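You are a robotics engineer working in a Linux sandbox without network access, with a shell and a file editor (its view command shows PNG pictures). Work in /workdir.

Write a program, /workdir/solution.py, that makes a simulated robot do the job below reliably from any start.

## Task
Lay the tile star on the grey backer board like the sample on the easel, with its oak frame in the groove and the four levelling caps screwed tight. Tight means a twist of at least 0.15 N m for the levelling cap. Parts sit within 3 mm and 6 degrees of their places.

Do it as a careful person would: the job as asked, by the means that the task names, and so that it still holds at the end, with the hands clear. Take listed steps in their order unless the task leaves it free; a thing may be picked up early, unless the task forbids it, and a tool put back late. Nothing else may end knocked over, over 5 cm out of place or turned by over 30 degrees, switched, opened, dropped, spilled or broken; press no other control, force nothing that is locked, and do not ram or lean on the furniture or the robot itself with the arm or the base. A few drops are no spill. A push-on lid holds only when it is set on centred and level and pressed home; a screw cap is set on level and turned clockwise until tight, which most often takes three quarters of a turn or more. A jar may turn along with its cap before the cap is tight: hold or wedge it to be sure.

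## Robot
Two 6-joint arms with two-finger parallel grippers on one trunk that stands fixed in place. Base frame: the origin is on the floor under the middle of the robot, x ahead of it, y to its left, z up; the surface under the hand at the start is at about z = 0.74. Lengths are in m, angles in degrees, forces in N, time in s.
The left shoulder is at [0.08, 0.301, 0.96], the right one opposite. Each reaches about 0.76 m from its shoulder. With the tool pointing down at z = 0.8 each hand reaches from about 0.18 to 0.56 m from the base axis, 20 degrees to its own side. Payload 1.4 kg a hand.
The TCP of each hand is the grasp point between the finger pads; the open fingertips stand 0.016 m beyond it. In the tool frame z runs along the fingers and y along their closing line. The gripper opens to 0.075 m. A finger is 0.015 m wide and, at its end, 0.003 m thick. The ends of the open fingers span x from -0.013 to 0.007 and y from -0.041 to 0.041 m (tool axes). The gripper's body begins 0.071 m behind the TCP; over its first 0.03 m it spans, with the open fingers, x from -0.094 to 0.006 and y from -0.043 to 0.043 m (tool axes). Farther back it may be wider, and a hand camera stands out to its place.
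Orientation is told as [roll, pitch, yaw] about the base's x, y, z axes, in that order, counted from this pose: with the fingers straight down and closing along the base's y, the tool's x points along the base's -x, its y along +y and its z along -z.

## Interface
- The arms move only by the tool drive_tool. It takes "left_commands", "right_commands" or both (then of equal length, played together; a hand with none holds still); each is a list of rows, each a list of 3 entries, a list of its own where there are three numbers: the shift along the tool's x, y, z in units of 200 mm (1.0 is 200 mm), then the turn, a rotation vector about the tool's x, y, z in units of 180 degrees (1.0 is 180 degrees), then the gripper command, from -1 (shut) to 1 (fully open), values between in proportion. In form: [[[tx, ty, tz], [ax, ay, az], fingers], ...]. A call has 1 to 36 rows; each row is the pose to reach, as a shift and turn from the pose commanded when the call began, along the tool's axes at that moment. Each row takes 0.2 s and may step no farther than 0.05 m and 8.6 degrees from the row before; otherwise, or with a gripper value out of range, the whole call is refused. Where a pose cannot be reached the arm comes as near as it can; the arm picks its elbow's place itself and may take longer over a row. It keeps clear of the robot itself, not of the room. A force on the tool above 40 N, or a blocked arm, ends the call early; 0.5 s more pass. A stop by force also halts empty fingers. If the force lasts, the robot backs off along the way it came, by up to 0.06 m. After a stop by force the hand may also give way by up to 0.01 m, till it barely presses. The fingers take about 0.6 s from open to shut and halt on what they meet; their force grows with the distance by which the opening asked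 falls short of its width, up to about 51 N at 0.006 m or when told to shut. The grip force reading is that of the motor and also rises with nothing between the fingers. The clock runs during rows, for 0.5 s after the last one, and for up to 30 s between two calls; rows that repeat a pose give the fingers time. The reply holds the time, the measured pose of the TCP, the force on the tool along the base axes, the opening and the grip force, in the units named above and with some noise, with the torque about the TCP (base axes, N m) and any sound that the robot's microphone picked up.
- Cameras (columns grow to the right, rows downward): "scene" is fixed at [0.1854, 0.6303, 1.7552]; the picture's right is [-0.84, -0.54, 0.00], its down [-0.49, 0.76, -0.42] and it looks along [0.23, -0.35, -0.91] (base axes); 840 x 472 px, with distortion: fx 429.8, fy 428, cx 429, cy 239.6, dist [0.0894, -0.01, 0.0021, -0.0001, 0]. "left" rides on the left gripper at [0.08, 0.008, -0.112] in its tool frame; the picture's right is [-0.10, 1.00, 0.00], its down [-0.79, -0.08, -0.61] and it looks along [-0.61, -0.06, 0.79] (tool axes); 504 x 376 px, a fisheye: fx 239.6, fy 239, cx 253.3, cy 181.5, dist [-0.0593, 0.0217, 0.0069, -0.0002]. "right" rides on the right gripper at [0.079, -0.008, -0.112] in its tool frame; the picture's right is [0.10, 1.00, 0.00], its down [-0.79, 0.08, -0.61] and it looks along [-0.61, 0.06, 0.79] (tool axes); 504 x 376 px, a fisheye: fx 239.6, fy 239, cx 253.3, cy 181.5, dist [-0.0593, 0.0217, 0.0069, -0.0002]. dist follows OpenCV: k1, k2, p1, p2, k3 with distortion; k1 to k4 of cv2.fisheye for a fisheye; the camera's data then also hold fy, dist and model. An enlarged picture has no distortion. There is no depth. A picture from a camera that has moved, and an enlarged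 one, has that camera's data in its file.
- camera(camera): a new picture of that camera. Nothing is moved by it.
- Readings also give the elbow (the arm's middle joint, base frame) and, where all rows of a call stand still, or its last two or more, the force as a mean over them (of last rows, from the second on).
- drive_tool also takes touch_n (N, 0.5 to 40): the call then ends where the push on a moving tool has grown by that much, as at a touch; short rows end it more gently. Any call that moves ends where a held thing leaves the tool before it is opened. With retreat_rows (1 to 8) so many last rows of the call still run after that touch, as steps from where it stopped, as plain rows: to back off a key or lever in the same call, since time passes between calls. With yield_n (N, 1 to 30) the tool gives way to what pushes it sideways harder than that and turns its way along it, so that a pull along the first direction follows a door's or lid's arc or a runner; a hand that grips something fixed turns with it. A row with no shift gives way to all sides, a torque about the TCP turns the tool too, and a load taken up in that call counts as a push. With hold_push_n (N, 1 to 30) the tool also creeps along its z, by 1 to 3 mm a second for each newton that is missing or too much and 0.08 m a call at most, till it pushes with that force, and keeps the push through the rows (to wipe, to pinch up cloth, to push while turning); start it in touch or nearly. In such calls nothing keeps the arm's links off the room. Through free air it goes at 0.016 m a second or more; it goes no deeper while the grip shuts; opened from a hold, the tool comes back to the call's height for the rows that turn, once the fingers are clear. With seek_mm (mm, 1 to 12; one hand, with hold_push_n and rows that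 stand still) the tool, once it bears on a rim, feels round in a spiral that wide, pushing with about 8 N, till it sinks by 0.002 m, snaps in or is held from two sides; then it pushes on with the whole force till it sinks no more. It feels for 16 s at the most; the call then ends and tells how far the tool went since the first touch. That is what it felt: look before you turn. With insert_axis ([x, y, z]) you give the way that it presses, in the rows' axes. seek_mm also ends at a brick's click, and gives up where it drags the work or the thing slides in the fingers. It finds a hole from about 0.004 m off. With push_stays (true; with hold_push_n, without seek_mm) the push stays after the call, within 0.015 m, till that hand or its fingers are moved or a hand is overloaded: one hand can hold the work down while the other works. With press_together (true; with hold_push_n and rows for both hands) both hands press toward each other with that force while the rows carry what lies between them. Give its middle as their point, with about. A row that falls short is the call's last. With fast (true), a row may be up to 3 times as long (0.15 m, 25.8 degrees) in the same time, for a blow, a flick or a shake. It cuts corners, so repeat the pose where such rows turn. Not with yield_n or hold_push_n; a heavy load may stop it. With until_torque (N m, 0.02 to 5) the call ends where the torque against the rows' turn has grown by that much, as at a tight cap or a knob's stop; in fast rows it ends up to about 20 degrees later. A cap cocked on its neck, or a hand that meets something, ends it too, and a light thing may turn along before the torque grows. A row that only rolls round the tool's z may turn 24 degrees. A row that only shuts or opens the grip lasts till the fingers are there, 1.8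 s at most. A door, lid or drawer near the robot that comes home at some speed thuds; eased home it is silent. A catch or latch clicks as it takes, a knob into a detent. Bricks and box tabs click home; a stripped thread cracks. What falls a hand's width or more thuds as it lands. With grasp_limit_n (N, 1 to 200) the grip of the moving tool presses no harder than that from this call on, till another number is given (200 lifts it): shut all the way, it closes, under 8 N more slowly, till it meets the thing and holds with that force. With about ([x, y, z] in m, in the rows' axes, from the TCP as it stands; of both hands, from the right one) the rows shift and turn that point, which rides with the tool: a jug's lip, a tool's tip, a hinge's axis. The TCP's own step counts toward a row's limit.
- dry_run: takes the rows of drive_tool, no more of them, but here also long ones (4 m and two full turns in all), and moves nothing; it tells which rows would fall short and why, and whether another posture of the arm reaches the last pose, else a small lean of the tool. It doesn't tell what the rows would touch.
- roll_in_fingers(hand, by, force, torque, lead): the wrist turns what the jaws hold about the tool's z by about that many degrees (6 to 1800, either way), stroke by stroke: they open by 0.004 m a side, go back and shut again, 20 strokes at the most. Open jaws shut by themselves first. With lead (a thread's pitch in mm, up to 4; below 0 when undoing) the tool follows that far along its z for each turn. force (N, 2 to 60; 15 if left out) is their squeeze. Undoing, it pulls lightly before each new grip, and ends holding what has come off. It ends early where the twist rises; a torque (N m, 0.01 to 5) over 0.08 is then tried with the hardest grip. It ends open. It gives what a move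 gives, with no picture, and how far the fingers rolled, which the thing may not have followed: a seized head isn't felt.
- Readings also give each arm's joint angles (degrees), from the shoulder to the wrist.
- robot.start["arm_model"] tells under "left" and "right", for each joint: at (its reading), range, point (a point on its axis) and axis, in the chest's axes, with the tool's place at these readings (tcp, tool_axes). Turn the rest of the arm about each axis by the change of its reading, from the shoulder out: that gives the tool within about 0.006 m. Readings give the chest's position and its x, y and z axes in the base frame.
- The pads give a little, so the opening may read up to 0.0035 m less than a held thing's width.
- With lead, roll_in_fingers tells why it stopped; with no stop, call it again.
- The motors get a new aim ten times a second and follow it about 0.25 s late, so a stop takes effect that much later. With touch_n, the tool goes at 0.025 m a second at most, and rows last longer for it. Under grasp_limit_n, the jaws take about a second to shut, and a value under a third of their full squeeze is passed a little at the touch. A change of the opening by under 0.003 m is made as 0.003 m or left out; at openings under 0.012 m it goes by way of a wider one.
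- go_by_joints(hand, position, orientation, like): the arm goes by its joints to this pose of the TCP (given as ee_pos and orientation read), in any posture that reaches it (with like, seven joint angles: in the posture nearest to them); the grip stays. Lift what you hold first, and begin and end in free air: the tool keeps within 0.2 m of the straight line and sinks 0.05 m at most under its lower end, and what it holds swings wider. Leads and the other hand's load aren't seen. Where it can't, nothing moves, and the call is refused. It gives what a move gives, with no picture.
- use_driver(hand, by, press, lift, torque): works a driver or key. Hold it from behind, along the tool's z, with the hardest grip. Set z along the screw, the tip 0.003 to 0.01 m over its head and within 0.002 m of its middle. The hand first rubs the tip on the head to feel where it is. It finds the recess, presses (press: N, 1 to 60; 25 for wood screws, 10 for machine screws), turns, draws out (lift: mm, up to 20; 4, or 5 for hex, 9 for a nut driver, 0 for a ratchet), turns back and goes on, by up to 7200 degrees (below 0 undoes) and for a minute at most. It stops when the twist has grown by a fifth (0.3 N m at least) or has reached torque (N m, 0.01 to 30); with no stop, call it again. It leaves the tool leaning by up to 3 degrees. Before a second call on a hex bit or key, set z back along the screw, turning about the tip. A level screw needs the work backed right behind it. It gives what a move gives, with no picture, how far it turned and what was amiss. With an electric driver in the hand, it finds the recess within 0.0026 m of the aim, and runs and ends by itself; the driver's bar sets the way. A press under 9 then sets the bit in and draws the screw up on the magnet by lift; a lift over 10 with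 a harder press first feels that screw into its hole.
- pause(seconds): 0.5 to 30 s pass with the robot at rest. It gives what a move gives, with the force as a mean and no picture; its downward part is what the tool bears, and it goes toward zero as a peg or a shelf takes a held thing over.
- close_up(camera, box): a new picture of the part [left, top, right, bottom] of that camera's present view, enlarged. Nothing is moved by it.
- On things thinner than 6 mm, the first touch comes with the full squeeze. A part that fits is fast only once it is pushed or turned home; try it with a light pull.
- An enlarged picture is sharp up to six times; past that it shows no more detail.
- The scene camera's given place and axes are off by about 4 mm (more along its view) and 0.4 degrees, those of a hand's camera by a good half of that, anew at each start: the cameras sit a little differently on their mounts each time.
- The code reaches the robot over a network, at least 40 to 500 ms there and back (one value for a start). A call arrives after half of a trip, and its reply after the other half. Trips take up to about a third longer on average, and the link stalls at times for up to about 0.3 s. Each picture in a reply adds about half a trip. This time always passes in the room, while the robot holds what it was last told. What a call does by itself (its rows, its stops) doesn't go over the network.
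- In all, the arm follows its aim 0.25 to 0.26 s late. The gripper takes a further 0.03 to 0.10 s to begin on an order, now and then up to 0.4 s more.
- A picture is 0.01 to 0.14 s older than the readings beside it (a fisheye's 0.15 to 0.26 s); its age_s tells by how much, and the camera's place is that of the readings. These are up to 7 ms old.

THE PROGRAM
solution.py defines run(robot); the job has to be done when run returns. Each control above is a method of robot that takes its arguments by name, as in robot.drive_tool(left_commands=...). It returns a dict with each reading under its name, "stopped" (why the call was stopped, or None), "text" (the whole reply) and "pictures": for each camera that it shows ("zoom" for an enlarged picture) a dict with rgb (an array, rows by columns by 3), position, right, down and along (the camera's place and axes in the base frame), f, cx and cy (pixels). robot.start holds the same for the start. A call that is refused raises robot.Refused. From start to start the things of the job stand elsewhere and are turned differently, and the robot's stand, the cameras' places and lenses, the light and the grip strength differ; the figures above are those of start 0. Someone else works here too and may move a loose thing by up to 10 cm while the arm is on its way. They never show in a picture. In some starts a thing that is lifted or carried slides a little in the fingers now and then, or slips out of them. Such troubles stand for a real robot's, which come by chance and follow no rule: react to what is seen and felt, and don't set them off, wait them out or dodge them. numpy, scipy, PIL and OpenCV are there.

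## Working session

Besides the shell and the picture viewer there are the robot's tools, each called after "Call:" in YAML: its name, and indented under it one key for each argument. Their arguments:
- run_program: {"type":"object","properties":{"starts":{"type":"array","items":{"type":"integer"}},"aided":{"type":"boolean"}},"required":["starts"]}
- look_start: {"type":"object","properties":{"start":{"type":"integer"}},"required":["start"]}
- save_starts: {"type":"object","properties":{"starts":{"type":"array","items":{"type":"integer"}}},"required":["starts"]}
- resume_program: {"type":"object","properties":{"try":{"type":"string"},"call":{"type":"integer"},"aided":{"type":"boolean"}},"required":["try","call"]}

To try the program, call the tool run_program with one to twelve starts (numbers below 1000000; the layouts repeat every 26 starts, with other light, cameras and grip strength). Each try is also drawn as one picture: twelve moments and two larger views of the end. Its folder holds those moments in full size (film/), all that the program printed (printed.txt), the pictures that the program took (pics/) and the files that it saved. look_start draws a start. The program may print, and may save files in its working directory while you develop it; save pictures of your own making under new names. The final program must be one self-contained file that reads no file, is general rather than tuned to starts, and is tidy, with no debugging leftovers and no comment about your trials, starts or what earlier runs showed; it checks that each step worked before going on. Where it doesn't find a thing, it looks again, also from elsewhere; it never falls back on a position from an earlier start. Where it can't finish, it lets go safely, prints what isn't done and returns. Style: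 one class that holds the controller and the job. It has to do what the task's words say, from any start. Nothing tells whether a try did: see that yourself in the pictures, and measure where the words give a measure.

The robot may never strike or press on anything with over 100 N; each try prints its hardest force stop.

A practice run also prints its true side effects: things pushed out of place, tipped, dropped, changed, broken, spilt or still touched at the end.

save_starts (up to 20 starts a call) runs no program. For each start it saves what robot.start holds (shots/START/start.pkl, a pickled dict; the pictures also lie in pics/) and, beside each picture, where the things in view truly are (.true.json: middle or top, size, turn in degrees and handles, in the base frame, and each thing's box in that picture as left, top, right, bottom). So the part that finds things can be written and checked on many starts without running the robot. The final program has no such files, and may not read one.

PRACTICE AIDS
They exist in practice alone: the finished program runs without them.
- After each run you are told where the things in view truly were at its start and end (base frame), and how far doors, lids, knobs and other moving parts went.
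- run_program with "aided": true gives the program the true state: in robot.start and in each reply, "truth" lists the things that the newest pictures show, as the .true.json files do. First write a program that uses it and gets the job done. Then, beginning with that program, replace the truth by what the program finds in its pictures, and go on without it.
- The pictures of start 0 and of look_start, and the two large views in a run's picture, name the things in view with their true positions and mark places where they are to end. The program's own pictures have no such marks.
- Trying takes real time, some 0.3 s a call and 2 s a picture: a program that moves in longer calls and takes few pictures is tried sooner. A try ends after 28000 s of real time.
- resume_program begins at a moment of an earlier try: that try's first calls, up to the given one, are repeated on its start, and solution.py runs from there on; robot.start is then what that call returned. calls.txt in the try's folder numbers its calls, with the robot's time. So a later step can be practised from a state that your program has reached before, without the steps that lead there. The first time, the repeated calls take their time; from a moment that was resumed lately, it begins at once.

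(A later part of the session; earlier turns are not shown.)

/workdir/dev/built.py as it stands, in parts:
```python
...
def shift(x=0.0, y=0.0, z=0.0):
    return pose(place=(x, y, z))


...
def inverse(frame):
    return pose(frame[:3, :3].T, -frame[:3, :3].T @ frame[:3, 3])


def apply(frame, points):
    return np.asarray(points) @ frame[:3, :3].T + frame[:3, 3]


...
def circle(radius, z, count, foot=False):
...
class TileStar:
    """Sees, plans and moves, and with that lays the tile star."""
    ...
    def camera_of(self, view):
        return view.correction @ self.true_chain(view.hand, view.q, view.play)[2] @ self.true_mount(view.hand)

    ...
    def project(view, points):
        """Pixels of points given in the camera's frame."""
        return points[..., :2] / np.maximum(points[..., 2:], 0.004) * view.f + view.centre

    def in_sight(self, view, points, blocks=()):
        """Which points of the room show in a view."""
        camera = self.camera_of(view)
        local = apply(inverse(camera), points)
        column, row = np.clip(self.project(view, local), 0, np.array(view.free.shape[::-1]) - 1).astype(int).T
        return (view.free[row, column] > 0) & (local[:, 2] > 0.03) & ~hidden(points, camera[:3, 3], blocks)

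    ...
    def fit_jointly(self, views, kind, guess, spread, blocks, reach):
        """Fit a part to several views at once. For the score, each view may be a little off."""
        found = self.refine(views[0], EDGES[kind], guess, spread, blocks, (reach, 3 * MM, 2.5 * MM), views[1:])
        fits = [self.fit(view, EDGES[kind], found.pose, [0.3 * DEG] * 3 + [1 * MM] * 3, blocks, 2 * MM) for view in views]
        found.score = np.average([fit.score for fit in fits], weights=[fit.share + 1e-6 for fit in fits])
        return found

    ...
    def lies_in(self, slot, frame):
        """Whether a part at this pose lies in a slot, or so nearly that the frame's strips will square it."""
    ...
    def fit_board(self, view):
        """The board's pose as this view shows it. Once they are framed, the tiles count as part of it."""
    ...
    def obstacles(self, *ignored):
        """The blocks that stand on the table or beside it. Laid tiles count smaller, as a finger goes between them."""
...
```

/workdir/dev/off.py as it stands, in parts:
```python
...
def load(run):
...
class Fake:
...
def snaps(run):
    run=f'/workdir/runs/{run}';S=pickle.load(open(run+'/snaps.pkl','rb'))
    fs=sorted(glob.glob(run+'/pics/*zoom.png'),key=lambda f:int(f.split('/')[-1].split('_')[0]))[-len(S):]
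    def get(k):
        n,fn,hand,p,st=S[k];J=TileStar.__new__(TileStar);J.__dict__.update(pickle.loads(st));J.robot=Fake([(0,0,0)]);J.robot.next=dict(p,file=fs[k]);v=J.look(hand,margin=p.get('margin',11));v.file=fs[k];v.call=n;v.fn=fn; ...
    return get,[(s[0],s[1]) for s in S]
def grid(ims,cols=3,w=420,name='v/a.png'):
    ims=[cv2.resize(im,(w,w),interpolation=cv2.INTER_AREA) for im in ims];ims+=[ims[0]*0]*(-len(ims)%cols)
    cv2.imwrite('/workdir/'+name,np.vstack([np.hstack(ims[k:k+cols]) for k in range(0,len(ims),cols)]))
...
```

```bash
cd /workdir && cat src/e_plan.py
```

```text
    # ---- Keeping clear ----

    def obstacles(self, *ignored):
        """The blocks that stand on the table or beside it. Laid tiles count smaller, as a finger goes between them."""
        blocks = self.easel_blocks() + [self.board_block(), *BODY]
        laid = [part.pose for part in self.parts if part.placed and part.kind in TILES]
        blocks += [block(frame, *LAID_TILE) for frame in [self.board, *laid]]
        for quarter in range(4):
            cross = self.board @ pose(rz(quarter * np.pi / 2)) @ shift(PITCH / 2, PITCH / 2)
            blocks += [block(cross, np.array(half) * [-MM, -MM, 0], np.array(half) * MM)
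                       for half in ((13, 1.8, 5), (1.8, 13, 5), (3, 3, 22))]
            blocks.append(block(cross @ shift(83 * MM, 83 * MM), (-0.006, -0.006, 0), (0.006, 0.006, 0.005)))
        return blocks + [part_block(part.kind, part.pose) for part in self.parts
                         if not (part.placed and part.kind in TILES or any(part is other for other in ignored))]

    def clearance(self, hand, tool, opening, blocks, load=()):
        """The least gap between the blocks and an arm, with the points of a load given in the tool's frame."""
        fingers = FINGER_POINTS[:, :3] + np.outer(FINGER_POINTS[:, 3], [0, opening / 2, 0])
        bulk = np.r_[PALM_POINTS, apply(self.arms[hand].mount, CAMERA_POINTS)]
        points = apply(tool, np.r_[fingers, bulk, np.reshape(load, (-1, 3))])
        margins = np.r_[0.03 * (TIP - fingers[:, 2]), np.full(len(bulk), 3 * MM), np.zeros(len(load))]
        joints = arm_chain(hand, arm_joints(hand, tool)[0])[0]
        links = np.r_[np.linspace(joints[2], joints[3], 5), joints[4:5], [apply(tool, [-0.044, 0, -0.13])]]
        points, margins = np.r_[points, links], np.r_[margins, np.full(len(links), 0.045)]
        least = (points[:, 2] - TABLE - margins + 5 * MM * (np.arange(len(points)) < len(fingers))).min()
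        for tall in (True, False):
            near = [each for each in blocks if (each[1].max() > 0.11) == tall
                    and (tall or np.linalg.norm(each[0][:3, 3] - tool[:3, 3]) < 0.3)]
            low = tall | (points[:, 2] - margins < TABLE + 0.07)
            least = min(least, (gaps(points[low], near) - margins[low]).min(initial=1.0))
        return least

    def route(self, hand, goal, opening, load=(), ignored=()):
        """Poses through which a swing to the goal keeps clear of everything, or None."""
        start, blocks = self.true_tool(hand), self.obstacles(*ignored)
        need = min(8 * MM, *(0.7 * self.clearance(hand, end, opening, blocks, load) for end in (start, goal)))

        def drawn_back(tool, rise, back):
            return shift(*UP * rise - rz(self.bearing(hand, tool[:3, 3]))[:, 0] * back) @ tool

        def clear(first, second):
            q = [arm_joints(hand, tool)[0] for tool in (first, second)]
            count = int(max(np.linalg.norm((second - first)[:3, 3]) / 0.02, np.abs(q[1] - q[0]).max() / 0.1)) + 2
            return self.ease(hand, second) > -3 * MM and all(
                self.clearance(hand, arm_chain(hand, between)[2], opening, blocks, load) >= need
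                for between in np.linspace(*q, count + 1)[1:])

        ways = [[]] + [[drawn_back(start, rise, out), drawn_back(goal, rise, back)]
                       for rise in (0.015, 0.04, 0.08, 0.14) for out, back in product((0, 0.06, 0.15), repeat=2)]
        for way in ways:
            stops = [start, *way, goal]
            if all(clear(*leg) for leg in zip(stops, stops[1:])):
                return stops[1:]
        return None

    # ---- Planning ----

    @staticmethod
    @cache
    def grasps(kind):
        """The ways to hold a part, cheapest first: the tool's pose in its frame as it is taken, and once it hangs."""
        leans = np.array([0, 10, 20, 28, 36, 42, 47, 50]) * DEG
        if kind == "strip":
            ways = product(leans, np.array([-70, -45, -22, 0, 22, 45, 70, 85]) * MM,
                           np.array([0, -12, 12, -24, 24, -36, 36, -45, 45]) * DEG, (0, 2))
        elif kind == "cap":
            ways = product(leans, [0], [0], np.arange(0, 4, 0.25))
        elif kind not in SLOT:
            ways = product(leans, np.array([-0.2, 0, 0.2] if "strip" in kind else [0]) * SIZE[kind][0], [0], (0, 2))
        else:
            ways = product(leans, np.array([0, 17]) * MM, [0], range(4))
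        result = []
        for lean, back, roll, quarter in ways:
            tool = pose(ry(-lean) @ DOWN, (-back, 0, 0)) @ shift(-3 * MM * np.sin(lean), 0, -TIP)
            tool = shift(z=GRIP_HEIGHT[kind] - apply(tool, [6.1 * MM, 0, TIP])[2]) @ tool
            turn = pose(rz(quarter * np.pi / 2))
            deeper = shift(z=-max(abs(roll) / (6 * DEG) - 4, 0) * MM)
            result.append(SimpleNamespace(
                tool=turn @ turned(rx(roll), SIZE[kind] * [0, 0, 0.75]) @ deeper @ tool, grip=turn @ tool, roll=roll,
                way=(lean, back, quarter % (4 / SYMMETRY[kind])), plain=not roll and quarter < 4 / SYMMETRY[kind],
                cost=(lean / (45 * DEG)) ** 2 + (roll / (12 * DEG)) ** 2 + (back / 0.3 / SIZE[kind][0]) ** 2,
                tips=False))
            if kind == "fallen cap" and quarter == 2 and lean > 25 * DEG:
                result.append(SimpleNamespace(tool=turn @ tool, grip=TIPPING @ turn @ tool, cost=result[-1].cost - 8, tips=True))
        return sorted(result, key=lambda grasp: grasp.cost)

    def strain(self, hand, tools, opening, blocks, slack=0.0):
        """What it costs to bring a hand to these poses, or infinity. Tight spots and past failures cost more."""
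        ease = room = 1.0
        for tool in tools:
            ease = min(ease, self.ease(hand, tool))
            if ease < -slack or tool[1, 3] * SIDE[hand] < -0.2:
                return np.inf
        for tool in tools:
            room = min(room, self.clearance(hand, tool, opening, blocks))
            if room < 1 * MM - slack:
                return np.inf
        failed = self.failed_at(hand, tools)
        if failed > 2:
            return np.inf
        return 1.5 * np.exp(-ease / 0.015) + 5 * np.exp(-ease / 0.004) + 4 * np.exp(-room / 0.0025) + 2.5 * failed

    def failed_at(self, hand, tools):
        """How often something has gone wrong with this hand at about one of these poses."""
        return sum(other == hand and any(np.linalg.norm((tool - where)[:3, 3]) < 0.015
                                         and np.linalg.norm((tool - where)[:3, :3]) < 0.17 for tool in tools)
                   for other, where in self.failures)

    def failure(self, hand, tool, reason):
        """A setback that counts against a tool pose in the plans to come."""
        self.failures.append((hand, tool))
        return Setback(reason)

    def table_strain(self, hand, kind, tool, blocks):
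        """The cost of taking or leaving a part on the table, and the opening that suits."""
        tools = [shift(z=rise) @ tool for rise in (0, 0.015, HOVER)]
        cost = self.strain(hand, tools, OPENING[kind], blocks)
        narrow = OPENING[kind] - 9 * MM
        if cost <= 0.5 or self.ease(hand, tool) < 0:
            return cost, OPENING[kind]
        return min((cost, OPENING[kind]), (0.5 + self.strain(hand, tools, narrow, blocks), narrow))

    def filled(self, kind, quarter):
        return any(slot.part and (slot.kind, slot.quarter) == (kind, quarter % 4) for slot in self.slots)

    def seating(self, slot, grip, tilt, attempt=0):
        """The steps that bring a held part home: its pose and the force on it in the slot's frame, and the rows."""
        if slot.kind == "strip":
            return self.strip_seating(slot, tilt)
        return self.cap_seating(attempt) if slot.kind == "cap" else self.tile_seating(slot, grip)

    @staticmethod
    def cap_seating(attempt):
        """Rub a cap over its stem till it drops on, and start its thread. Each attempt aims a little elsewhere."""
        aside = rz(2.4 * attempt)[:, 0] * np.sqrt(attempt) * MM
        steps = [(pose(rz(20 * DEG), aside + rise * UP), 0 * UP, rows) for rise, rows in ((0.024, 0), (0.012, 4))]
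        for k in range(9):
            way = rz(k * np.pi / 4)[:, 0]
            place = aside + 1.2 * MM * way + 0.012 * UP
            steps.append((pose(rz((20 - 3 * k) * DEG), place), 0.45 * way - 1.7 * UP, 1 + (k == 0)))
        return steps + [(pose(rz(-turn * DEG), THREAD * UP), -3 * UP, 3) for turn in (10, 20)]

    def tile_seating(self, slot, grip):
        """Set a tile down short of the spacers and slide it up to them; one between two spacers goes in edge first."""
        x, y, z = np.eye(3)
        outward = x if slot.kind == "blue" else x + y
        pinched = np.round(np.abs(grip[:3, 1])) * (0.7 if slot.kind == "green" else -0.7 * x)
        fence = sum((rz(k * np.pi / 2)[:, 0] for k in range(1 if slot.kind == "blue" else 2)
                     if self.filled("strip", slot.quarter + k)), np.zeros(3))
        short, home = shift(*(3.5 * outward - 2.5 * fence) * MM), shift(*-0.6 * MM * outward)
        entry = short @ shift(y=3.5 * MM) @ turned(rx(6.5 * DEG), -0.028 * y) if slot.kind == "blue" else short
        steps = [(shift(z=0.028) @ entry, 0 * z, 0), (shift(z=0.007) @ entry, 0 * z, 5)]
        if fence.any():
            dipped = entry @ turned(Rotation.from_rotvec(np.cross(z, fence) * 6.5 * DEG).as_matrix(), 0.028 * fence)
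            way = ((13, -4.5, 4), (13, 1, 3), (2, 0.5, 4)) if slot.kind == "blue" else ((8, -4.5, 4), (1, -3.5, 3), (0, 0.5, 4))
            steps = [(shift(*(rise * z + out * fence) * MM) @ dipped, 0 * z, rows)
                     for rise, out, rows in ((27, -4.5, 0), *way)]
        steps += [(entry, -1.2 * z, 4), (entry, -1.5 * z, 1)]
        if slot.kind == "blue":
            steps += [(shift(y=-4.1 * MM) @ entry, -1.5 * z - 2.5 * y, 5), (shift(y=-0.6 * MM) @ short, -2 * z - 2 * y, 4)]
        return steps + [(home, -1.5 * z - 3 * outward, 5), (home, -1.2 * z - 0.3 * outward + pinched, 2)]

    def strip_seating(self, slot, tilt):
        """Dip a strip's inner edge into the groove, slide it up to the tiles, which squares them, and press it home.

        Where its tail meets another strip, the tail goes in first. Where reach is short it stays tilted.
        The last step pulls it outward, which only a strip in the groove withstands.
        A steeply tilted strip does not fit into the groove, and is set on the edge of the bed instead.
        """
        x, y, z = np.eye(3)
        tilted = turned(rx(-tilt), 0.006 * y)
        if tilt == STEEP:
            return [(shift(-2.5 * MM, 2.8 * MM, rise * MM) @ tilted, -force * z, rows)
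                    for rise, force, rows in ((32, 0, 0), (11, 0, 6), (5, 1.5, 5), (5, 1, 1))]
        upright = tilted if tilt > STRIP_TILTS[0] else shift()
        boxed = self.filled("strip", slot.quarter - 1)
        entry = shift(3.5 * MM) @ turned(ry(-1.5 * DEG), -0.095 * x) @ tilted if boxed else shift(-6.5 * MM) @ tilted
        steps = [(shift(0, out * MM, rise * MM) @ entry, force, rows) for out, rise, force, rows in (
            (-8, 30, 0 * z, 0), (-8, 12, 0 * z, 4), (-8, 5 - 6 * np.sin(tilt), -1.0 * z, 4),
            (0, 3, -1.5 * z + 4 * y, 7), (0, 0, -3.5 * z + 2 * y, 4))]
        if boxed:
            steps += [(shift(-4 * MM) @ entry, -2 * z + y - 3.5 * x, 5), (tilted, -4 * z + y - 2 * x, 4)]
        else:
            steps += [(upright, -1.5 * z + 3.5 * x, 6), (upright, -4 * z + y + x, 4)]
        return steps + [(upright, -4 * z - y, 4), (upright, -1.5 * z - 3 * y, 5)]

    @staticmethod
    def caging(grip):
        """How to work a strip from the bed into the groove: the tool's pose at a fingertip, and that tip's way.

        The strip leans on the outer finger, while the inner one slides over the bed and pushes its foot off the edge.
        """
        roll = STEEP + 7 * DEG
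        corner = np.array([6.1 * MM, np.sign(grip[1, 1]) * CAGE / 2, TIP])
        turn, along = rx(-roll) @ grip[:3, :3], apply(grip, corner)[0] - 3 * MM
        return pose(turn, -turn @ corner), [shift(along, y * MM, 6.3 * MM) for y in (13.5, 5.5, 12)]

    def ending(self, hand, grip, slots, blocks, slack=0.0):
        """The easiest way to bring a part that is held so into one of the slots, or None."""
        options = []
        for slot in slots:
            frame, count = self.board @ slot.frame, SYMMETRY[slot.kind]
            tilts = [0.0]
            if slot.kind == "strip":
                tilts = [STEEP] if slot.early and not self.filled("blue", slot.quarter) else STRIP_TILTS
            for turn, tilt in product(np.arange(count) * 2 * np.pi / count, tilts):
                alike = pose(rz(turn)) @ grip
                if self.ease(hand, frame @ pose(rx(-tilt)) @ alike) > -10 * MM - slack:
                    steps = self.seating(slot, alike, tilt)[::-1]
                    tools = [frame @ step @ alike for step, _, _ in steps[:-1:len(steps) // 5 + 1] + steps[-1:]]
                    if tilt == STEEP:
                        tool, way = self.caging(alike)
                        tools.append(frame @ shift(z=3 * MM) @ way[1] @ tool)
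                    cost = (tilt / (12 * DEG)) ** 2 + self.strain(hand, tools, RELEASE[slot.kind], blocks, slack)
                    cost += slot.kind == "strip" and self.filled("strip", slot.quarter - 1)
                    options.append(SimpleNamespace(hand=hand, grip=alike, cost=cost, slot=slot, tilt=tilt))
        return min((option for option in options if option.cost < np.inf), key=lambda option: option.cost, default=None)

    def direct_way(self, parts, slots):
        """The cheapest way to pick one of the parts up so that it can be seated without letting go, or None."""
        blocks, around = self.obstacles(), [self.obstacles(part) for part in parts]
        best, least, endings = None, np.inf, {}
        for grasp, hand in product(self.grasps(parts[0].kind), SIDE):
            if grasp.cost >= least or abs(grasp.roll) > 30 * DEG:
                break
            for part, others in zip(parts, around):
                if endings.get((hand, grasp.way), True) is None:
                    break
                cost, opening = self.table_strain(hand, part.kind, part.pose @ grasp.tool, others)
                if cost + grasp.cost < least:
                    if (hand, grasp.way) not in endings:
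                        endings[hand, grasp.way] = self.ending(hand, grasp.grip, slots, blocks)
                    ending = endings[hand, grasp.way]
                    if ending and cost + grasp.cost + ending.cost < least:
                        least = cost + grasp.cost + ending.cost
                        best = SimpleNamespace(hand=hand, part=part, tool=grasp.tool, grip=grasp.grip, opening=opening)
        return best

    def beginnings(self, part, count=6, move=np.eye(4)):
        """The easiest ways to pick a part up, where it is or after a move."""
        blocks, result = self.obstacles(part), []
        for grasp, hand in product(self.grasps(part.kind), SIDE):
            if len(result) == count and grasp.cost > result[-1].cost:
                break
            cost, opening = self.table_strain(hand, part.kind, move @ part.pose @ grasp.tool, blocks)
            if cost < np.inf:
                result.append(SimpleNamespace(hand=hand, part=part, tool=grasp.tool, grip=grasp.grip, opening=opening,
                                              cost=cost + grasp.cost, tips=grasp.tips))
                result = sorted(result, key=lambda start: start.cost)[:count]
        return result

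    def sweeps(self, slot):
        """The ways to turn a cap on its stem: hand, grip, and the yaws from which and to which a stroke goes."""
        blocks, frame, result = self.obstacles(slot.part), self.board @ slot.frame, []
        for hand, grasp in product(SIDE, self.grasps("cap")):
            if grasp.plain:
                yaws = self.bearing(hand, frame[:3, 3]) - yaw_of(frame) + np.arange(70, -71, -10) * DEG
                free = "".join("+" if self.strain(hand, [frame @ pose(rz(yaw), rise * UP) @ grasp.grip for rise in (0, 0.015)],
                                                  0.036, blocks) < 2 else " " for yaw in yaws)
                run = max(free.split(), key=len, default="")
                if len(run) > 3:
                    result.append(SimpleNamespace(hand=hand, grip=grasp.grip, first=yaws[free.index(run)],
                                                  span=(len(run) - 1) * 10 * DEG, cost=20 / len(run) + grasp.cost))
        return result

    def facing(self, hand, kind, frame, grip):
        """Of the grips that are alike on a part at this pose, the one that points most nearly away from the arm."""
        step = 2 * np.pi / SYMMETRY[kind]
        off = yaw_of(frame @ grip @ pose(DOWN)) - self.bearing(hand, frame[:3, 3])
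        return pose(rz(-step * round(off / step))) @ grip

    def room_for(self, kind, frame, blocks):
        """The gap between a part at this pose and the blocks; below zero where it leaves the known tabletop."""
        points = apply(frame, PART_POINTS[kind])
        local = apply(inverse(self.board), points)[:, :2]
        inside = np.all((local >= self.extent[0]) & (local <= self.extent[1]))
        return gaps(points, blocks).min() if inside else -1.0

    def spots(self, part, shunned=None):
        """Free poses on the table for a part, with their costs: roomy and handy ones first."""
        blocks, result = self.obstacles(part), []
        yaws = np.arange(0, 360 / SYMMETRY[part.kind], 30) * DEG
        for x, y in product(*(np.arange(low, high, 0.025) for low, high in self.extent.T)):
            place = apply(self.board, (x, y, 3 * MM - BED_HEIGHT))
            reach = np.hypot(place[0] - 0.06, abs(place[1]) - 0.3)
            if not 0.22 < reach < 0.6 or gaps(place[None], blocks)[0] < 0.03:
                continue
            cost = ((reach - 0.4) / 0.15) ** 2 + np.linalg.norm(place - part.pose[:3, 3]) / 0.4
            if shunned is not None:
                cost += 20 * np.exp(-np.linalg.norm(place - shunned) / 0.1) + 20 * np.exp(-np.hypot(x, y) / 0.1)
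            for yaw in yaws:
                room = self.room_for(part.kind, flat(place, TABLE, yaw), blocks)
                if room > 0.012:
                    result.append((cost + 3 * np.exp(-room / 0.02), flat(place, TABLE, yaw)))
        return sorted(result, key=lambda spot: spot[0])

    def staging(self, part, holds, endings=(), shunned=None):
        """Where to set a part down from one of the holds, so that it can be taken again for one of the endings."""
        blocks, options = self.obstacles(part), []

        def easiest(ways, frame):
            grips = [self.facing(way.hand, part.kind, frame, way.grip) for way in ways]
            costs = [self.table_strain(way.hand, part.kind, frame @ grip, blocks)[0] + way.cost
                     for way, grip in zip(ways, grips)]
            return min(zip(costs, ways, grips), key=lambda option: option[0], default=(0.0,))

        for cost, frame in self.spots(part, shunned):
            cost += easiest(endings, frame)[0]
            if cost < np.inf:
                more, hold, grip = easiest(holds, frame)
                if more < np.inf:
                    options.append(SimpleNamespace(hold=hold, frame=frame, grip=grip, cost=cost + more))
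            if len(options) == 40:
                break
        return min(options, key=lambda option: option.cost, default=None)

    def endings(self, slots, blocks, count=4):
        """For each hand, the easiest ways to seat a part in one of the slots."""
        result = []
        for hand in SIDE:
            best = []
            for grasp in self.grasps(slots[0].kind):
                if grasp.plain and (len(best) < count or grasp.cost < best[-1].cost):
                    ending = self.ending(hand, grasp.grip, slots, blocks)
                    if ending:
                        ending.cost += grasp.cost
                        best = sorted(best + [ending], key=lambda option: option.cost)[:count]
            result += best
        return result

    def meeting(self, giver, taker, grip):
        """The tool poses in which a fallen strip passes from hand to hand, and the taker's grip on it. Or None."""
        blocks, roll, options = self.obstacles(), SIDE[giver] * 45 * DEG, []
        along = apply(grip, [0, 0, TIP])[0]
        for x, pitch, turn, apart in product((0.37, 0.42, 0.47), (0, 0.25, 0.5), (0, np.pi), (0.05, -0.05)):
            middle = pose(ry(pitch), (x, 0, 0.84 + 0.1 * pitch))
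            taking = pose(DOWN, (along * np.cos(turn) + apart, 0, 14 * MM + TIP))
            tools = [middle @ pose(rx(-roll) @ rz(turn)) @ shift(z=-6 * MM) @ grip,
                     middle @ pose(rx(roll)) @ shift(z=-12 * MM) @ taking]
            cost = sum(self.strain(hand, [tool, tool @ shift(z=-0.05)], 0.045, blocks)
                       for hand, tool in zip((giver, taker), tools))
            options.append((cost + pitch + 10 * abs(taking[0, 3]), *tools, taking))
        best = min(options, key=lambda option: option[0])
        return best[1:] if best[0] < np.inf else None

    @staticmethod
    def slides(part):
        """The ways in which a part slides: straight when pushed toward its middle, swinging when pushed at an end.

        Each gives its cost, the direction into the face, that of the push, a point on its line, and one step.
        """
        middle, along, result = middle_of(part.kind, part.pose), rz(yaw_of(part.pose))[:, 0], []
        faces, slants = {"strip": (2, [0]), "cap": (16, [0])}.get(part.kind, (4, [0, 0.3, -0.3]))
        for angle, slant in product(np.arange(faces) * 2 * np.pi / faces, slants):
            way = rz(angle + slant) @ along
            result.append((2 * abs(slant), rz(angle) @ along, way, middle, shift(*way * 0.02)))
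        quarters, off, pivot, cost = ((1, 3), 0.08, 0.08, 5) if part.kind == "strip" else (range(4), 0.017, 0.065, 1)
        for quarter, end in product(quarters, (1, -1)) if part.kind != "cap" else ():
            way = rz(quarter * np.pi / 2) @ along
            aside = end * np.cross(way, UP)
            result.append((cost, way, way, middle + off * aside,
                           turned(rz(end * 0.02 / (off + pivot)), middle - pivot * aside)))
        return result

    def pushers(self, part, inward, way, point, moves):
        """Stances in which the shut fingers glide on the table or hook over a part's top: hand, cost and tool poses."""
        points = apply(part.pose, PART_POINTS[part.kind])
        foot, top = points[:, 2].min(), points[:, 2].max()
        for low, hand, lean, spin, yaw in product((foot + 1.5 * MM, top - 4.5 * MM), SIDE,
                                                  np.array([0, 20, 35, 45, 52, 58, 64]) * DEG,
                                                  np.array([0, 90, -90]) * DEG, np.array([0, 22, -22]) * DEG):
            turn = rz(self.bearing(hand, point) + yaw) @ ry(-lean) @ rz(spin) @ DOWN
            fingers = FINGER_POINTS[:, :3] @ turn.T
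            rise = fingers[:, 2] - fingers[:, 2].min()
            lead = np.where(low + rise < top, fingers @ inward, -1)
            touch = fingers[lead > lead.max() - 0.5 * MM].mean(0)
            overhang = lead.max() - lead[rise < 1 * MM].max()
            face = point - way * ((point - points[points[:, 2] > low - 2 * MM]) @ inward).max() / (way @ inward)
            track = [face - max(7 * MM - overhang, 1 * MM) * inward] + [apply(move, face) for move in moves]
            cost = (lean / (60 * DEG)) ** 2 + overhang / 0.02 + (low - foot > 2 * MM) + 2 * (inward @ turn[:, 0] < -0.3)
            yield hand, cost, [pose(turn, np.r_[(place - touch)[:2], low - fingers[:, 2].min()]) for place in track]

    def pushing(self, part):
        """The easiest push that brings a part toward where it is easy to take, or None."""
        blocks, best, least = self.obstacles(part), None, np.inf
        gap = min(gaps(apply(part.pose, PART_POINTS[part.kind]), blocks).min() - 2 * MM, 5 * MM)
        for cost, inward, way, point, step in self.slides(part):
            moves, ends = [step], []
            while len(moves) < 12 and self.room_for(part.kind, moves[-1] @ part.pose, blocks) > gap:
                ends += [(start.cost + len(moves) / 2, len(moves)) for start in self.beginnings(part, 1, moves[-1])
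                         if start.cost < AWKWARD[part.kind] - 1.5]
                if len(ends) > 1:
                    break
                moves.append(step @ moves[-1])
            if not ends:
                continue
            more, count = min(ends)
            moves = moves[:min(max(count, 2), 4)]
            for hand, total, tools in self.pushers(part, inward, way, point, moves):
                total += cost + more
                if total < least:
                    total += self.strain(hand, [*tools, shift(z=0.025) @ tools[0]], 0.0, blocks)
                if total < least:
                    best, least = SimpleNamespace(hand=hand, part=part, tools=tools, move=moves[-1], cost=total), total
        return best
```

```bash
cd /workdir && cat src/d_move.py
```

```text
    # ---- Moving ----

    def take_reply(self, reply):
        for hand, arm in self.arms.items():
            self.note_joints(hand, arm_joints(hand, self.tool_reading(reply, hand))[0])
            arm.opening = reply[hand + "_opening"]
        return reply

    def motor_joints(self, hand, tool):
        """The joint readings at which the tool truly has this pose, apart from the base joint's play."""
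        q = arm_joints(hand, shift(*-self.arms[hand].error[BASE]) @ tool)[0]
        return q - self.joint_errors(hand, q - self.arms[hand].error[OFFSET], 0.0)

    def resync(self, hand):
        """Make the commanded pose, from which all rows count, a known one again."""
        arm = self.arms[hand]
        aim = arm_chain(hand, arm.q)[2]
        angles = Rotation.from_matrix(aim[:3, :3] @ DOWN).as_euler("xyz", degrees=True)
        try:
            reply = self.robot.go_by_joints(hand=hand, position=aim[:3, 3].tolist(), orientation=angles.tolist())
        except self.robot.Refused:
            return
        self.take_reply(reply)
        arm.aim, arm.in_sync = aim, True

    def send(self, hand, aims, grips=None, **options):
        """Play commanded poses as rows. A stop resets the commanded poses of both arms. Gives the last reply."""
        arm = self.arms[hand]
        rows, last = [], arm.aim
        for aim, grip in zip(aims, grips or [arm.grip] * len(aims)):
            step = to_twist(inverse(last) @ aim)
            count = int(max(np.linalg.norm(step[3:]) / 0.048, np.linalg.norm(step[:3]) / (8.3 * DEG))) + 1
            rows += [(last @ from_twist(step * k / count), grip) for k in range(1, count + 1)]
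            last = aim
        for first in range(0, len(rows), 36):
            chunk = rows[first:first + 36]
            twists = [to_twist(inverse(arm.aim) @ aim) for aim, _ in chunk]
            commands = [[(twist[3:] / 0.2).tolist(), (twist[:3] / np.pi).tolist(), float(grip)]
                        for twist, (_, grip) in zip(twists, chunk)]
            reply = self.take_reply(self.robot.drive_tool(**{hand + "_commands": commands}, **options))
            arm.aim, arm.grip = chunk[-1]
            if reply["stopped"] or "out of reach" in reply["text"]:
                for side, each in self.arms.items():
                    each.aim, each.in_sync = arm_chain(side, each.q)[2], False
                break
        if arm.held and arm.opening < 4 * MM:
            self.forget(arm.held.part)
            self.doubts.append((self.true_tool(hand) @ arm.held.pose)[:3, 3])
            arm.held = None
            raise Setback("a part slipped out of the fingers")
        return reply

    def follow(self, hand, path, grips=None, springs=None, **options):
        """Lead the joints along a path, each commanded ahead by as much as friction and play hold it back.

        With springs, the joints are commanded farther by those angles, so that the tool presses.
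        """
        arm = self.arms[hand]
        slack = arm.error[PLAY] * np.eye(6)[0]
        trend = arm.play * np.eye(6)[0]
        last, aims = arm.q - slack * trend, []
        moved, droop = np.zeros((2, 6))
        if arm.held:
            centre = (self.true_chain(hand, path[-1], 0.0)[2] @ arm.held.pose)[:3, 3]
            droop = self.spring(hand, path[-1], centre, UP * WEIGHT[arm.held.part.kind])
        for q, spring in zip(path, springs or [0] * len(path)):
            trend = np.clip(trend + (q - last) / (0.03 * DEG), -1, 1)
            moved = np.clip(moved + (q - last) / (0.3 * FRICTION), -1, 1)
            aims.append(arm_chain(hand, q + slack * trend + FRICTION * moved + droop + spring)[2])
            last = q
        return self.send(hand, aims + aims[-1:], grips and grips + grips[-1:], **options)

    def swing(self, hand, goals, grip=None):
        """Move by the joints through true tool poses, easing in and out."""
        arm = self.arms[hand]
        if not arm.in_sync:
            self.resync(hand)
        path, last = [], arm.q
        for goal in goals:
            q = self.motor_joints(hand, goal)
            step = to_twist(inverse(arm_chain(hand, last)[2]) @ arm_chain(hand, q)[2])
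            count = int(max(np.linalg.norm(step[3:]) / 0.03, np.abs(q - last).max() / (6 * DEG))) + 2
            shares = np.arange(1, count + 1) / count
            path += [last + (q - last) * share for share in shares - np.sin(2 * np.pi * shares) / 9]
            last = q
        return self.follow(hand, path, grip is not None and [grip] * len(path) or None)

    def slide(self, hand, goals, pace=8 * MM, **options):
        """Move on straight lines through true tool poses, by the pace in each row."""
        path, last = [], self.true_tool(hand)
        for goal in goals:
            step = to_twist(inverse(last) @ goal)
            count = int(max(np.linalg.norm(step[3:]), 0.1 * np.linalg.norm(step[:3])) / pace) + 1
            path += [self.motor_joints(hand, last @ from_twist(step * k / count)) for k in range(1, count + 1)]
            last = goal
        return self.follow(hand, path, **options)

    def spring(self, hand, q, point, force, torque=0.0):
        """How far the joints must be commanded past q to exert a force at a point, and a torque about the vertical."""
        points, axes, _ = self.true_chain(hand, q, 0.0)
        return (np.cross(axes, point - points) @ force + axes[:, 2] * torque) / STIFFNESS

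    def bear(self, hand, grip, steps, **options):
        """Lead a point of the hand through steps of (pose, force to exert, rows). The grip is the tool's pose in it."""
        path, springs = [], []
        last, before = self.true_tool(hand) @ inverse(grip), np.zeros(3)
        for goal, force, rows in steps:
            step = to_twist(inverse(last) @ goal)
            for share in np.arange(1, rows + 1) / rows:
                frame = last @ from_twist(step * share)
                path.append(self.motor_joints(hand, frame @ grip))
                springs.append(self.spring(hand, path[-1], frame[:3, 3], before + (force - before) * share))
            last, before = goal, force
        return self.follow(hand, path, springs=springs, **options)

    def relax(self, hand):
        """Command the pose that the arm has got to, so that it stops pressing."""
        return self.send(hand, [arm_chain(hand, self.arms[hand].q)[2]] * 2)

    def set_fingers(self, hand, opening, **options):
        arm = self.arms[hand]
        return self.send(hand, [arm.aim] * 2, [2 * opening / OPEN - 1] * 2, **options)

    def bearing(self, hand, place):
        """The direction in which an arm reaches for a place."""
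        return np.arctan2(place[1] - 0.3 * SIDE[hand], place[0] - 0.06)

    @staticmethod
    def tool_pose(place, yaw, lean=0.0, roll=0.0):
        """A tool that points down, its fingertips leaning ahead along the yaw and rolled about that line."""
        return pose(rz(yaw) @ rx(roll) @ ry(-lean) @ DOWN, place)

    def ease(self, hand, tool):
        """How far a pose stays from the arm's limits, in metres of reach; below zero it is out of reach."""
        q, spare = arm_joints(hand, shift(*-self.arms[hand].error[BASE]) @ tool)
        q = q - self.arms[hand].error[OFFSET]
        return min(spare - 4 * MM, 0.2 * np.minimum(q - JOINT_LOW, JOINT_HIGH - q).min())

    def stance(self, hand, place, distance, spin=0.0, lean=0.0, roll=0.0):
        """A tool pose that points at a place from a distance, leaning more where reach calls for it."""
        for more in np.arange(0, 45, 5) * DEG:
            tool = self.tool_pose(place, self.bearing(hand, place) + spin * SIDE[hand], lean + more,
                                  roll * SIDE[hand]) @ shift(z=-distance)
            if self.ease(hand, tool) > 5 * MM:
                return tool
        return None

    def polar(self, hand, bearing, radius, z, lean=0.0):
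        """A tool pose given from an arm's base, with the bearing counted outward."""
        yaw = bearing * SIDE[hand]
        return self.tool_pose([0.06 + radius * np.cos(yaw), 0.3 * SIDE[hand] + radius * np.sin(yaw), z], yaw, lean)
```

```bash
cd /workdir && cat > t63.py <<'P'
import glob,re,sys
for f in sorted(glob.glob('runs/0[3-9]*/say.txt')):
    if int(f[5:8])<int(sys.argv[1]): continue
    L=[re.sub(r'\s+',' ',l.strip()).replace('[ ','[') for l in open(f)]
    for i,l in enumerate(L):
        w=l.split()
        if len(w)>6 and w[1]=='SEAT' and w[2]=='strip' and w[6]=='19':
            out=[l]
            for m in L[i+1:i+12]:
                if ' SEAT ' in m or ' seen ' in m: break
                if ' board ' in m: continue
                out.append(' '.join(m.split()[1:])[:60])
                if ' END ' in m: break
            print(f[5:-8],*out)
P
python3 t63.py 38 | cut -c1-250
```

```text
041_start4 64 SEAT strip 0 right 47 19 6.4 held 0.87 0.87 [1.5 0.6 0.4 -0.5 1.2 0.4] miss [-0.4 1.2 -1.1 0.1 0.1 0. ] peek pushed [-30.59 6.42 6.23] 0.0217 17 peek back [-29.73 11.23 7.01] 0.0217 22 END s0:0.90/0.9/4.7[-4.5 -1.2 -0.6 -0.5 0. 0. ]
041_start7 64 SEAT strip 0 right 0 19 4.0 held 0.91 0.91 [1.2 0. -0. 0. -0. 0.2] miss [-0.9 0.8 -0.2 0.3 0.3 0.2] peek pushed [-21.89 5.86 6.21] 0.022 32 peek back [-17.86 10.82 7.54] 0.0219 30 END s0:0.73/0.6/2.9[-2.7 0. 0.4 -0.2 0.1 -0.4]
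045_start11 64 SEAT strip 0 right 47 19 4.6 held 0.89 0.89 [0.2 0.6 0.2 -0. 0.5 0.5] miss [-1.3 2. -1. 0.4 0.5 -0.3] END s0:0.87/0.9/6,1,1
045_start16 64 SEAT strip 0 left 28 19 3.9 held 0.8 0.8 [-0.6 0. 0. -0.2 -0.2 -0.1] miss [-1.5 -1.5 0.1 -0.3 0.3 -0.1] END s0:0.72/0.7/0,1,1
045_start17 64 SEAT strip 0 left 47 19 4.6 held 0.78 0.78 [-0.8 0.2 -0. -0.5 -0.1 -0.1] miss [0.1 1.2 0.1 0.4 -0. 0.2] END s0:0.75/0.9/1,1,1
045_start7 64 SEAT strip 0 right 0 19 4.0 held 0.9 0.9 [0.9 0. 0. -0. -0.1 0.2] miss [-0.6 1.5 -0.4 0.5 0.1 0.1] END s0:0.75/0.6/3,1,1
046_start11 64 SEAT strip 0 right 47 19 4.6 held 0.8 0.8 [1.2 0.6 0.3 -0.3 0.5 0.5] miss [0.4 1.9 -1. 0.2 0. -0. ] END s0:0.86/0.9/4,1,0
046_start16 64 SEAT strip 0 left 28 19 3.9 held 0.62 0.73 [-2.8 0.4 -0.3 -1.5 -0.8 0.1] miss [-0.6 -1.2 -0.1 -0.1 0.2 0.2] END s0:0.45/0.7/1,2,0!
046_start16 140 SEAT strip 0 left 28 19 3.9 held 0.66 0.66 [1.5 -0.1 -0.2 -0.1 -0.2 0.1] miss [-1.8 -2.9 1.2 -0.5 0.3 -0.1] STOP stopped in row 36 (left hand): the force on the tool pa END s0:0.40/0.7/2,4,0!
046_start16 319 SEAT strip 0 right 28 19 4.0 held 0.94 0.94 [-0.5 0.1 0. -0.2 0.3 0. ] miss [-0.6 2. -0.5 0.3 0. -0.1] END s0:0.88/0.7/2,1,1
046_start17 64 SEAT strip 0 left 47 19 4.6 held 0.8 0.8 [-0.7 0.6 0.1 -0.2 -0.3 -0.3] miss [0.2 0.3 -0.6 0.4 -0.1 0.2] END s0:0.77/0.9/0,1,1
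046_start7 64 SEAT strip 0 right 0 19 4.0 held 0.9 0.9 [0.6 0. 0. -0. -0.1 0.2] miss [-0.4 0.2 -0.3 0.2 0.2 -0. ] END s0:0.86/0.6/3,1,1
```

```bash
cd /workdir && cat > t64.py <<'P'
# collect inspections -> v/insp.pkl
from dev.off import *
import re
D=[]
for f in sorted(glob.glob('runs/04[5-6]*/say.txt')):
    run=f.split('/')[1];get,idx=snaps(run)
    for l in open(f):
        w=l.split()
        if len(w)>3 and w[1]=='INSPECT' and w[2]=='3':
            k=[i for i,x in enumerate(idx) if x[0]<=int(w[0])][-1];V=[get(j)[1] for j in(k-2,k-1,k)];J=get(k)[0];J.robot.say=lambda *a:None
            for v in V: v.correction=J.board@inverse(J.fit_board(v));v.rgb=v.rgb.astype(np.float16)
            J.robot=None;D.append((run,int(w[0]),J.__dict__,V))
pickle.dump(D,open('v/insp.pkl','wb'));print(len(D))
P
cat > t65.py <<'P'
from dev.off import *
D=pickle.load(open('v/insp.pkl','rb'));R=[]
for run,call,d,V in D:
    J=TileStar.__new__(TileStar);J.__dict__.update(d);J.robot=Fake([(0,0,0)]);out=[]
    for v in V: v.rgb=v.rgb.astype(np.float32)
    for s in J.slots:
        if not s.part or s.kind=='cap': continue
        b=J.obstacles(s.part);due=s.part.pose
        free=J.fit_jointly(V,s.kind,due,[1*DEG,2*DEG,3*DEG,4*MM,4*MM,3*MM],b,4*MM);fi=J.lies_in(s,free.pose);fo=J.last
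        L=[J.fit_jointly(V,s.kind,due@shift(x*MM,y*MM),[.1*DEG,.1*DEG,2*DEG,2*MM,2*MM,.15*MM],b,2.5*MM) for x,y in((0,0),(2.5,2.5),(2.5,-2.5),(-2.5,2.5),(-2.5,-2.5))]
        lv=max(L,key=lambda f:f.score);li=J.lies_in(s,lv.pose);lo=J.last
        R.append((run,call,s.kind,s.quarter,free.score,fi,fo,lv.score,li,lo,L[0].score,lv.share))
        if not fi or not li or lv.score<free.score-.02 or lv.score<.75: out.append(f"{s.kind[0]}{s.quarter} F{free.score:.2f}{fo.round().astype(int)} L{lv.score:.2f}({L[0].score:.2f}){lo.round().astype(int)}")
    if out: print(run[2:3]+run[9:],call,' | '.join(out))
pickle.dump(R,open('v/R.pkl','wb'))
P
export OMP_NUM_THREADS=1; python3 t64.py; time python3 t65.py
```

```text
31
611 260 g1 F0.95[3 0 2] L0.92(0.92)[3 0 0] | g3 F0.96[1 4 4] L0.91(0.91)[1 1 1] | s2 F0.87[0 2 1] L0.84(0.84)[0 0 0] | s3 F0.82[0 0 8] L0.78(0.77)[3 1 0]
611 309 g1 F0.94[1 1 3] L0.92(0.92)[3 0 0] | s2 F0.86[0 2 1] L0.83(0.83)[0 0 0]
611 353 g1 F0.95[1 1 3] L0.92(0.92)[3 0 0] | g3 F0.94[1 4 4] L0.91(0.91)[1 1 0] | s2 F0.87[0 2 1] L0.85(0.85)[0 0 0] | s3 F0.83[1 1 8] L0.79(0.78)[2 0 0]
611 424 g1 F0.94[1 1 3] L0.92(0.92)[3 0 0] | s2 F0.87[0 2 1] L0.84(0.84)[0 0 0]
611 503 g1 F0.95[4 0 2] L0.92(0.92)[3 0 0] | s2 F0.86[0 2 1] L0.83(0.83)[0 0 1]
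611 537 g1 F0.94[1 1 4] L0.92(0.92)[3 0 0] | s3 F0.85[1 1 9] L0.79(0.79)[4 0 0]
611 568 g1 F0.94[2 1 3] L0.92(0.92)[3 0 0] | s2 F0.86[0 2 2] L0.83(0.83)[0 0 1]
611 589 g0 F0.81[4 5 4] L0.81(0.81)[0 3 0] | g1 F0.94[1 1 3] L0.92(0.92)[3 0 0] | g3 F0.93[1 3 3] L0.91(0.91)[1 0 0] | s2 F0.87[0 2 1] L0.85(0.85)[0 0 0] | s3 F0.84[ 1  1 13] L0.77(0.77)[1 0 0]
611 620 g1 F0.94[1 1 3] L0.92(0.92)[3 0 0] | s2 F0.87[0 2 1] L0.84(0.84)[0 0 1]
611 666 g0 F0.85[4 2 9] L0.70(0.65)[5 4 0] | g3 F0.95[1 3 3] L0.92(0.92)[1 1 0] | s0 F0.79[0 4 4] L0.79(0.79)[1 0 0] | s1 F0.82[1 6 4] L0.82(0.82)[2 1 0] | s2 F0.87[1 2 1] L0.85(0.85)[1 0 0] | s3 F0.79[1 1 6] L0.77(0.77)[1 0 0]
611 785 g0 F0.87[1 1 2] L0.82(0.82)[0 0 0]
615 248 g0 F0.81[2 1 3] L0.79(0.79)[0 0 0]
615 573 g0 F0.87[2 2 9] L0.78(0.77)[0 1 0]
616 82 s0 F0.66[ 1 10  8] L0.67(0.66)[3 5 1]
616 158 s0 F0.47[1 4 4] L0.53(0.46)[ 5 10  0]
616 494 s1 F0.89[1 1 4] L0.91(0.91)[1 1 0] | s3 F0.65[1 1 1] L0.66(0.65)[1 0 0]
616 558 s3 F0.69[1 2 2] L0.69(0.68)[1 0 1]
617 628 g0 F0.94[4 2 3] L0.92(0.92)[0 0 0]
618 269 g0 F0.75[2 1 2] L0.75(0.75)[0 1 0]
618 591 g0 F0.75[1 0 5] L0.74(0.69)[4 5 0]
618 617 g0 F0.78[1 1 7] L0.72(0.70)[4 5 0]
618 651 g0 F0.76[0 0 5] L0.70(0.69)[4 4 0]
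67 213 g0 F0.84[3 4 3] L0.81(0.81)[0 2 0]
67 282 g0 F0.74[3 1 3] L0.72(0.72)[0 1 0]
67 607 g0 F0.90[4 3 9] L0.78(0.65)[5 5 0]
67 622 g0 F0.90[3 3 9] L0.79(0.64)[5 5 0] | s3 F0.88[1 1 4] L0.88(0.88)[1 0 0]
67 652 g0 F0.90[4 3 9] L0.80(0.66)[5 5 0] | s0 F0.84[1 2 4] L0.83(0.83)[1 1 0]
67 859 s3 F0.87[ 2  2 12] L0.88(0.87)[1 0 0]
real	2m44.784s
user	2m42.899s
sys	0m0.279s
```

```bash
cd /workdir && cat > t66.py <<'P'
from dev.off import *
D=pickle.load(open('v/insp.pkl','rb'));ims=[]
for a in sys.argv[1:]:
  r,c,name=a.split(':')
  for run,call,d,V in D:
    if run.endswith('start'+r) and call==int(c):
        J=TileStar.__new__(TileStar);J.__dict__.update(d);J.robot=Fake([(0,0,0)])
        s=next(s for s in J.slots if f'{s.kind[0]}{s.quarter}'==name);E=EDGES[s.kind];T=s.part.pose
        for v in V:
            v.rgb=v.rgb.astype(np.float32);u=J.project(v,apply(inverse(J.camera_of(v))@T,E[:,0]));ok=J.in_sight(v,apply(T,E[:,0]),J.obstacles(s.part))
            m=(u.max(0)+u.min(0))/2;h=(u.max(0)-u.min(0)).max()*.75;k=190/h;M=np.array([[k,0,190-k*m[0]],[0,k,190-k*m[1]]])
            im=cv2.warpAffine(np.clip(v.rgb*1.15,0,255).astype(np.uint8)[:,:,::-1].copy(),M,(380,380),flags=cv2.INTER_CUBIC)
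            for p,o in zip(u@M[:,:2].T+M[:,2],ok): cv2.circle(im,tuple(p.round().astype(int).tolist()),2,(0,0,255) if o else (255,255,0),-1)
            ims.append(im)
grid(ims,cols=3,w=380)
P
python3 t66.py 7:607:g0 18:591:g0
```

```text
(no output)
```

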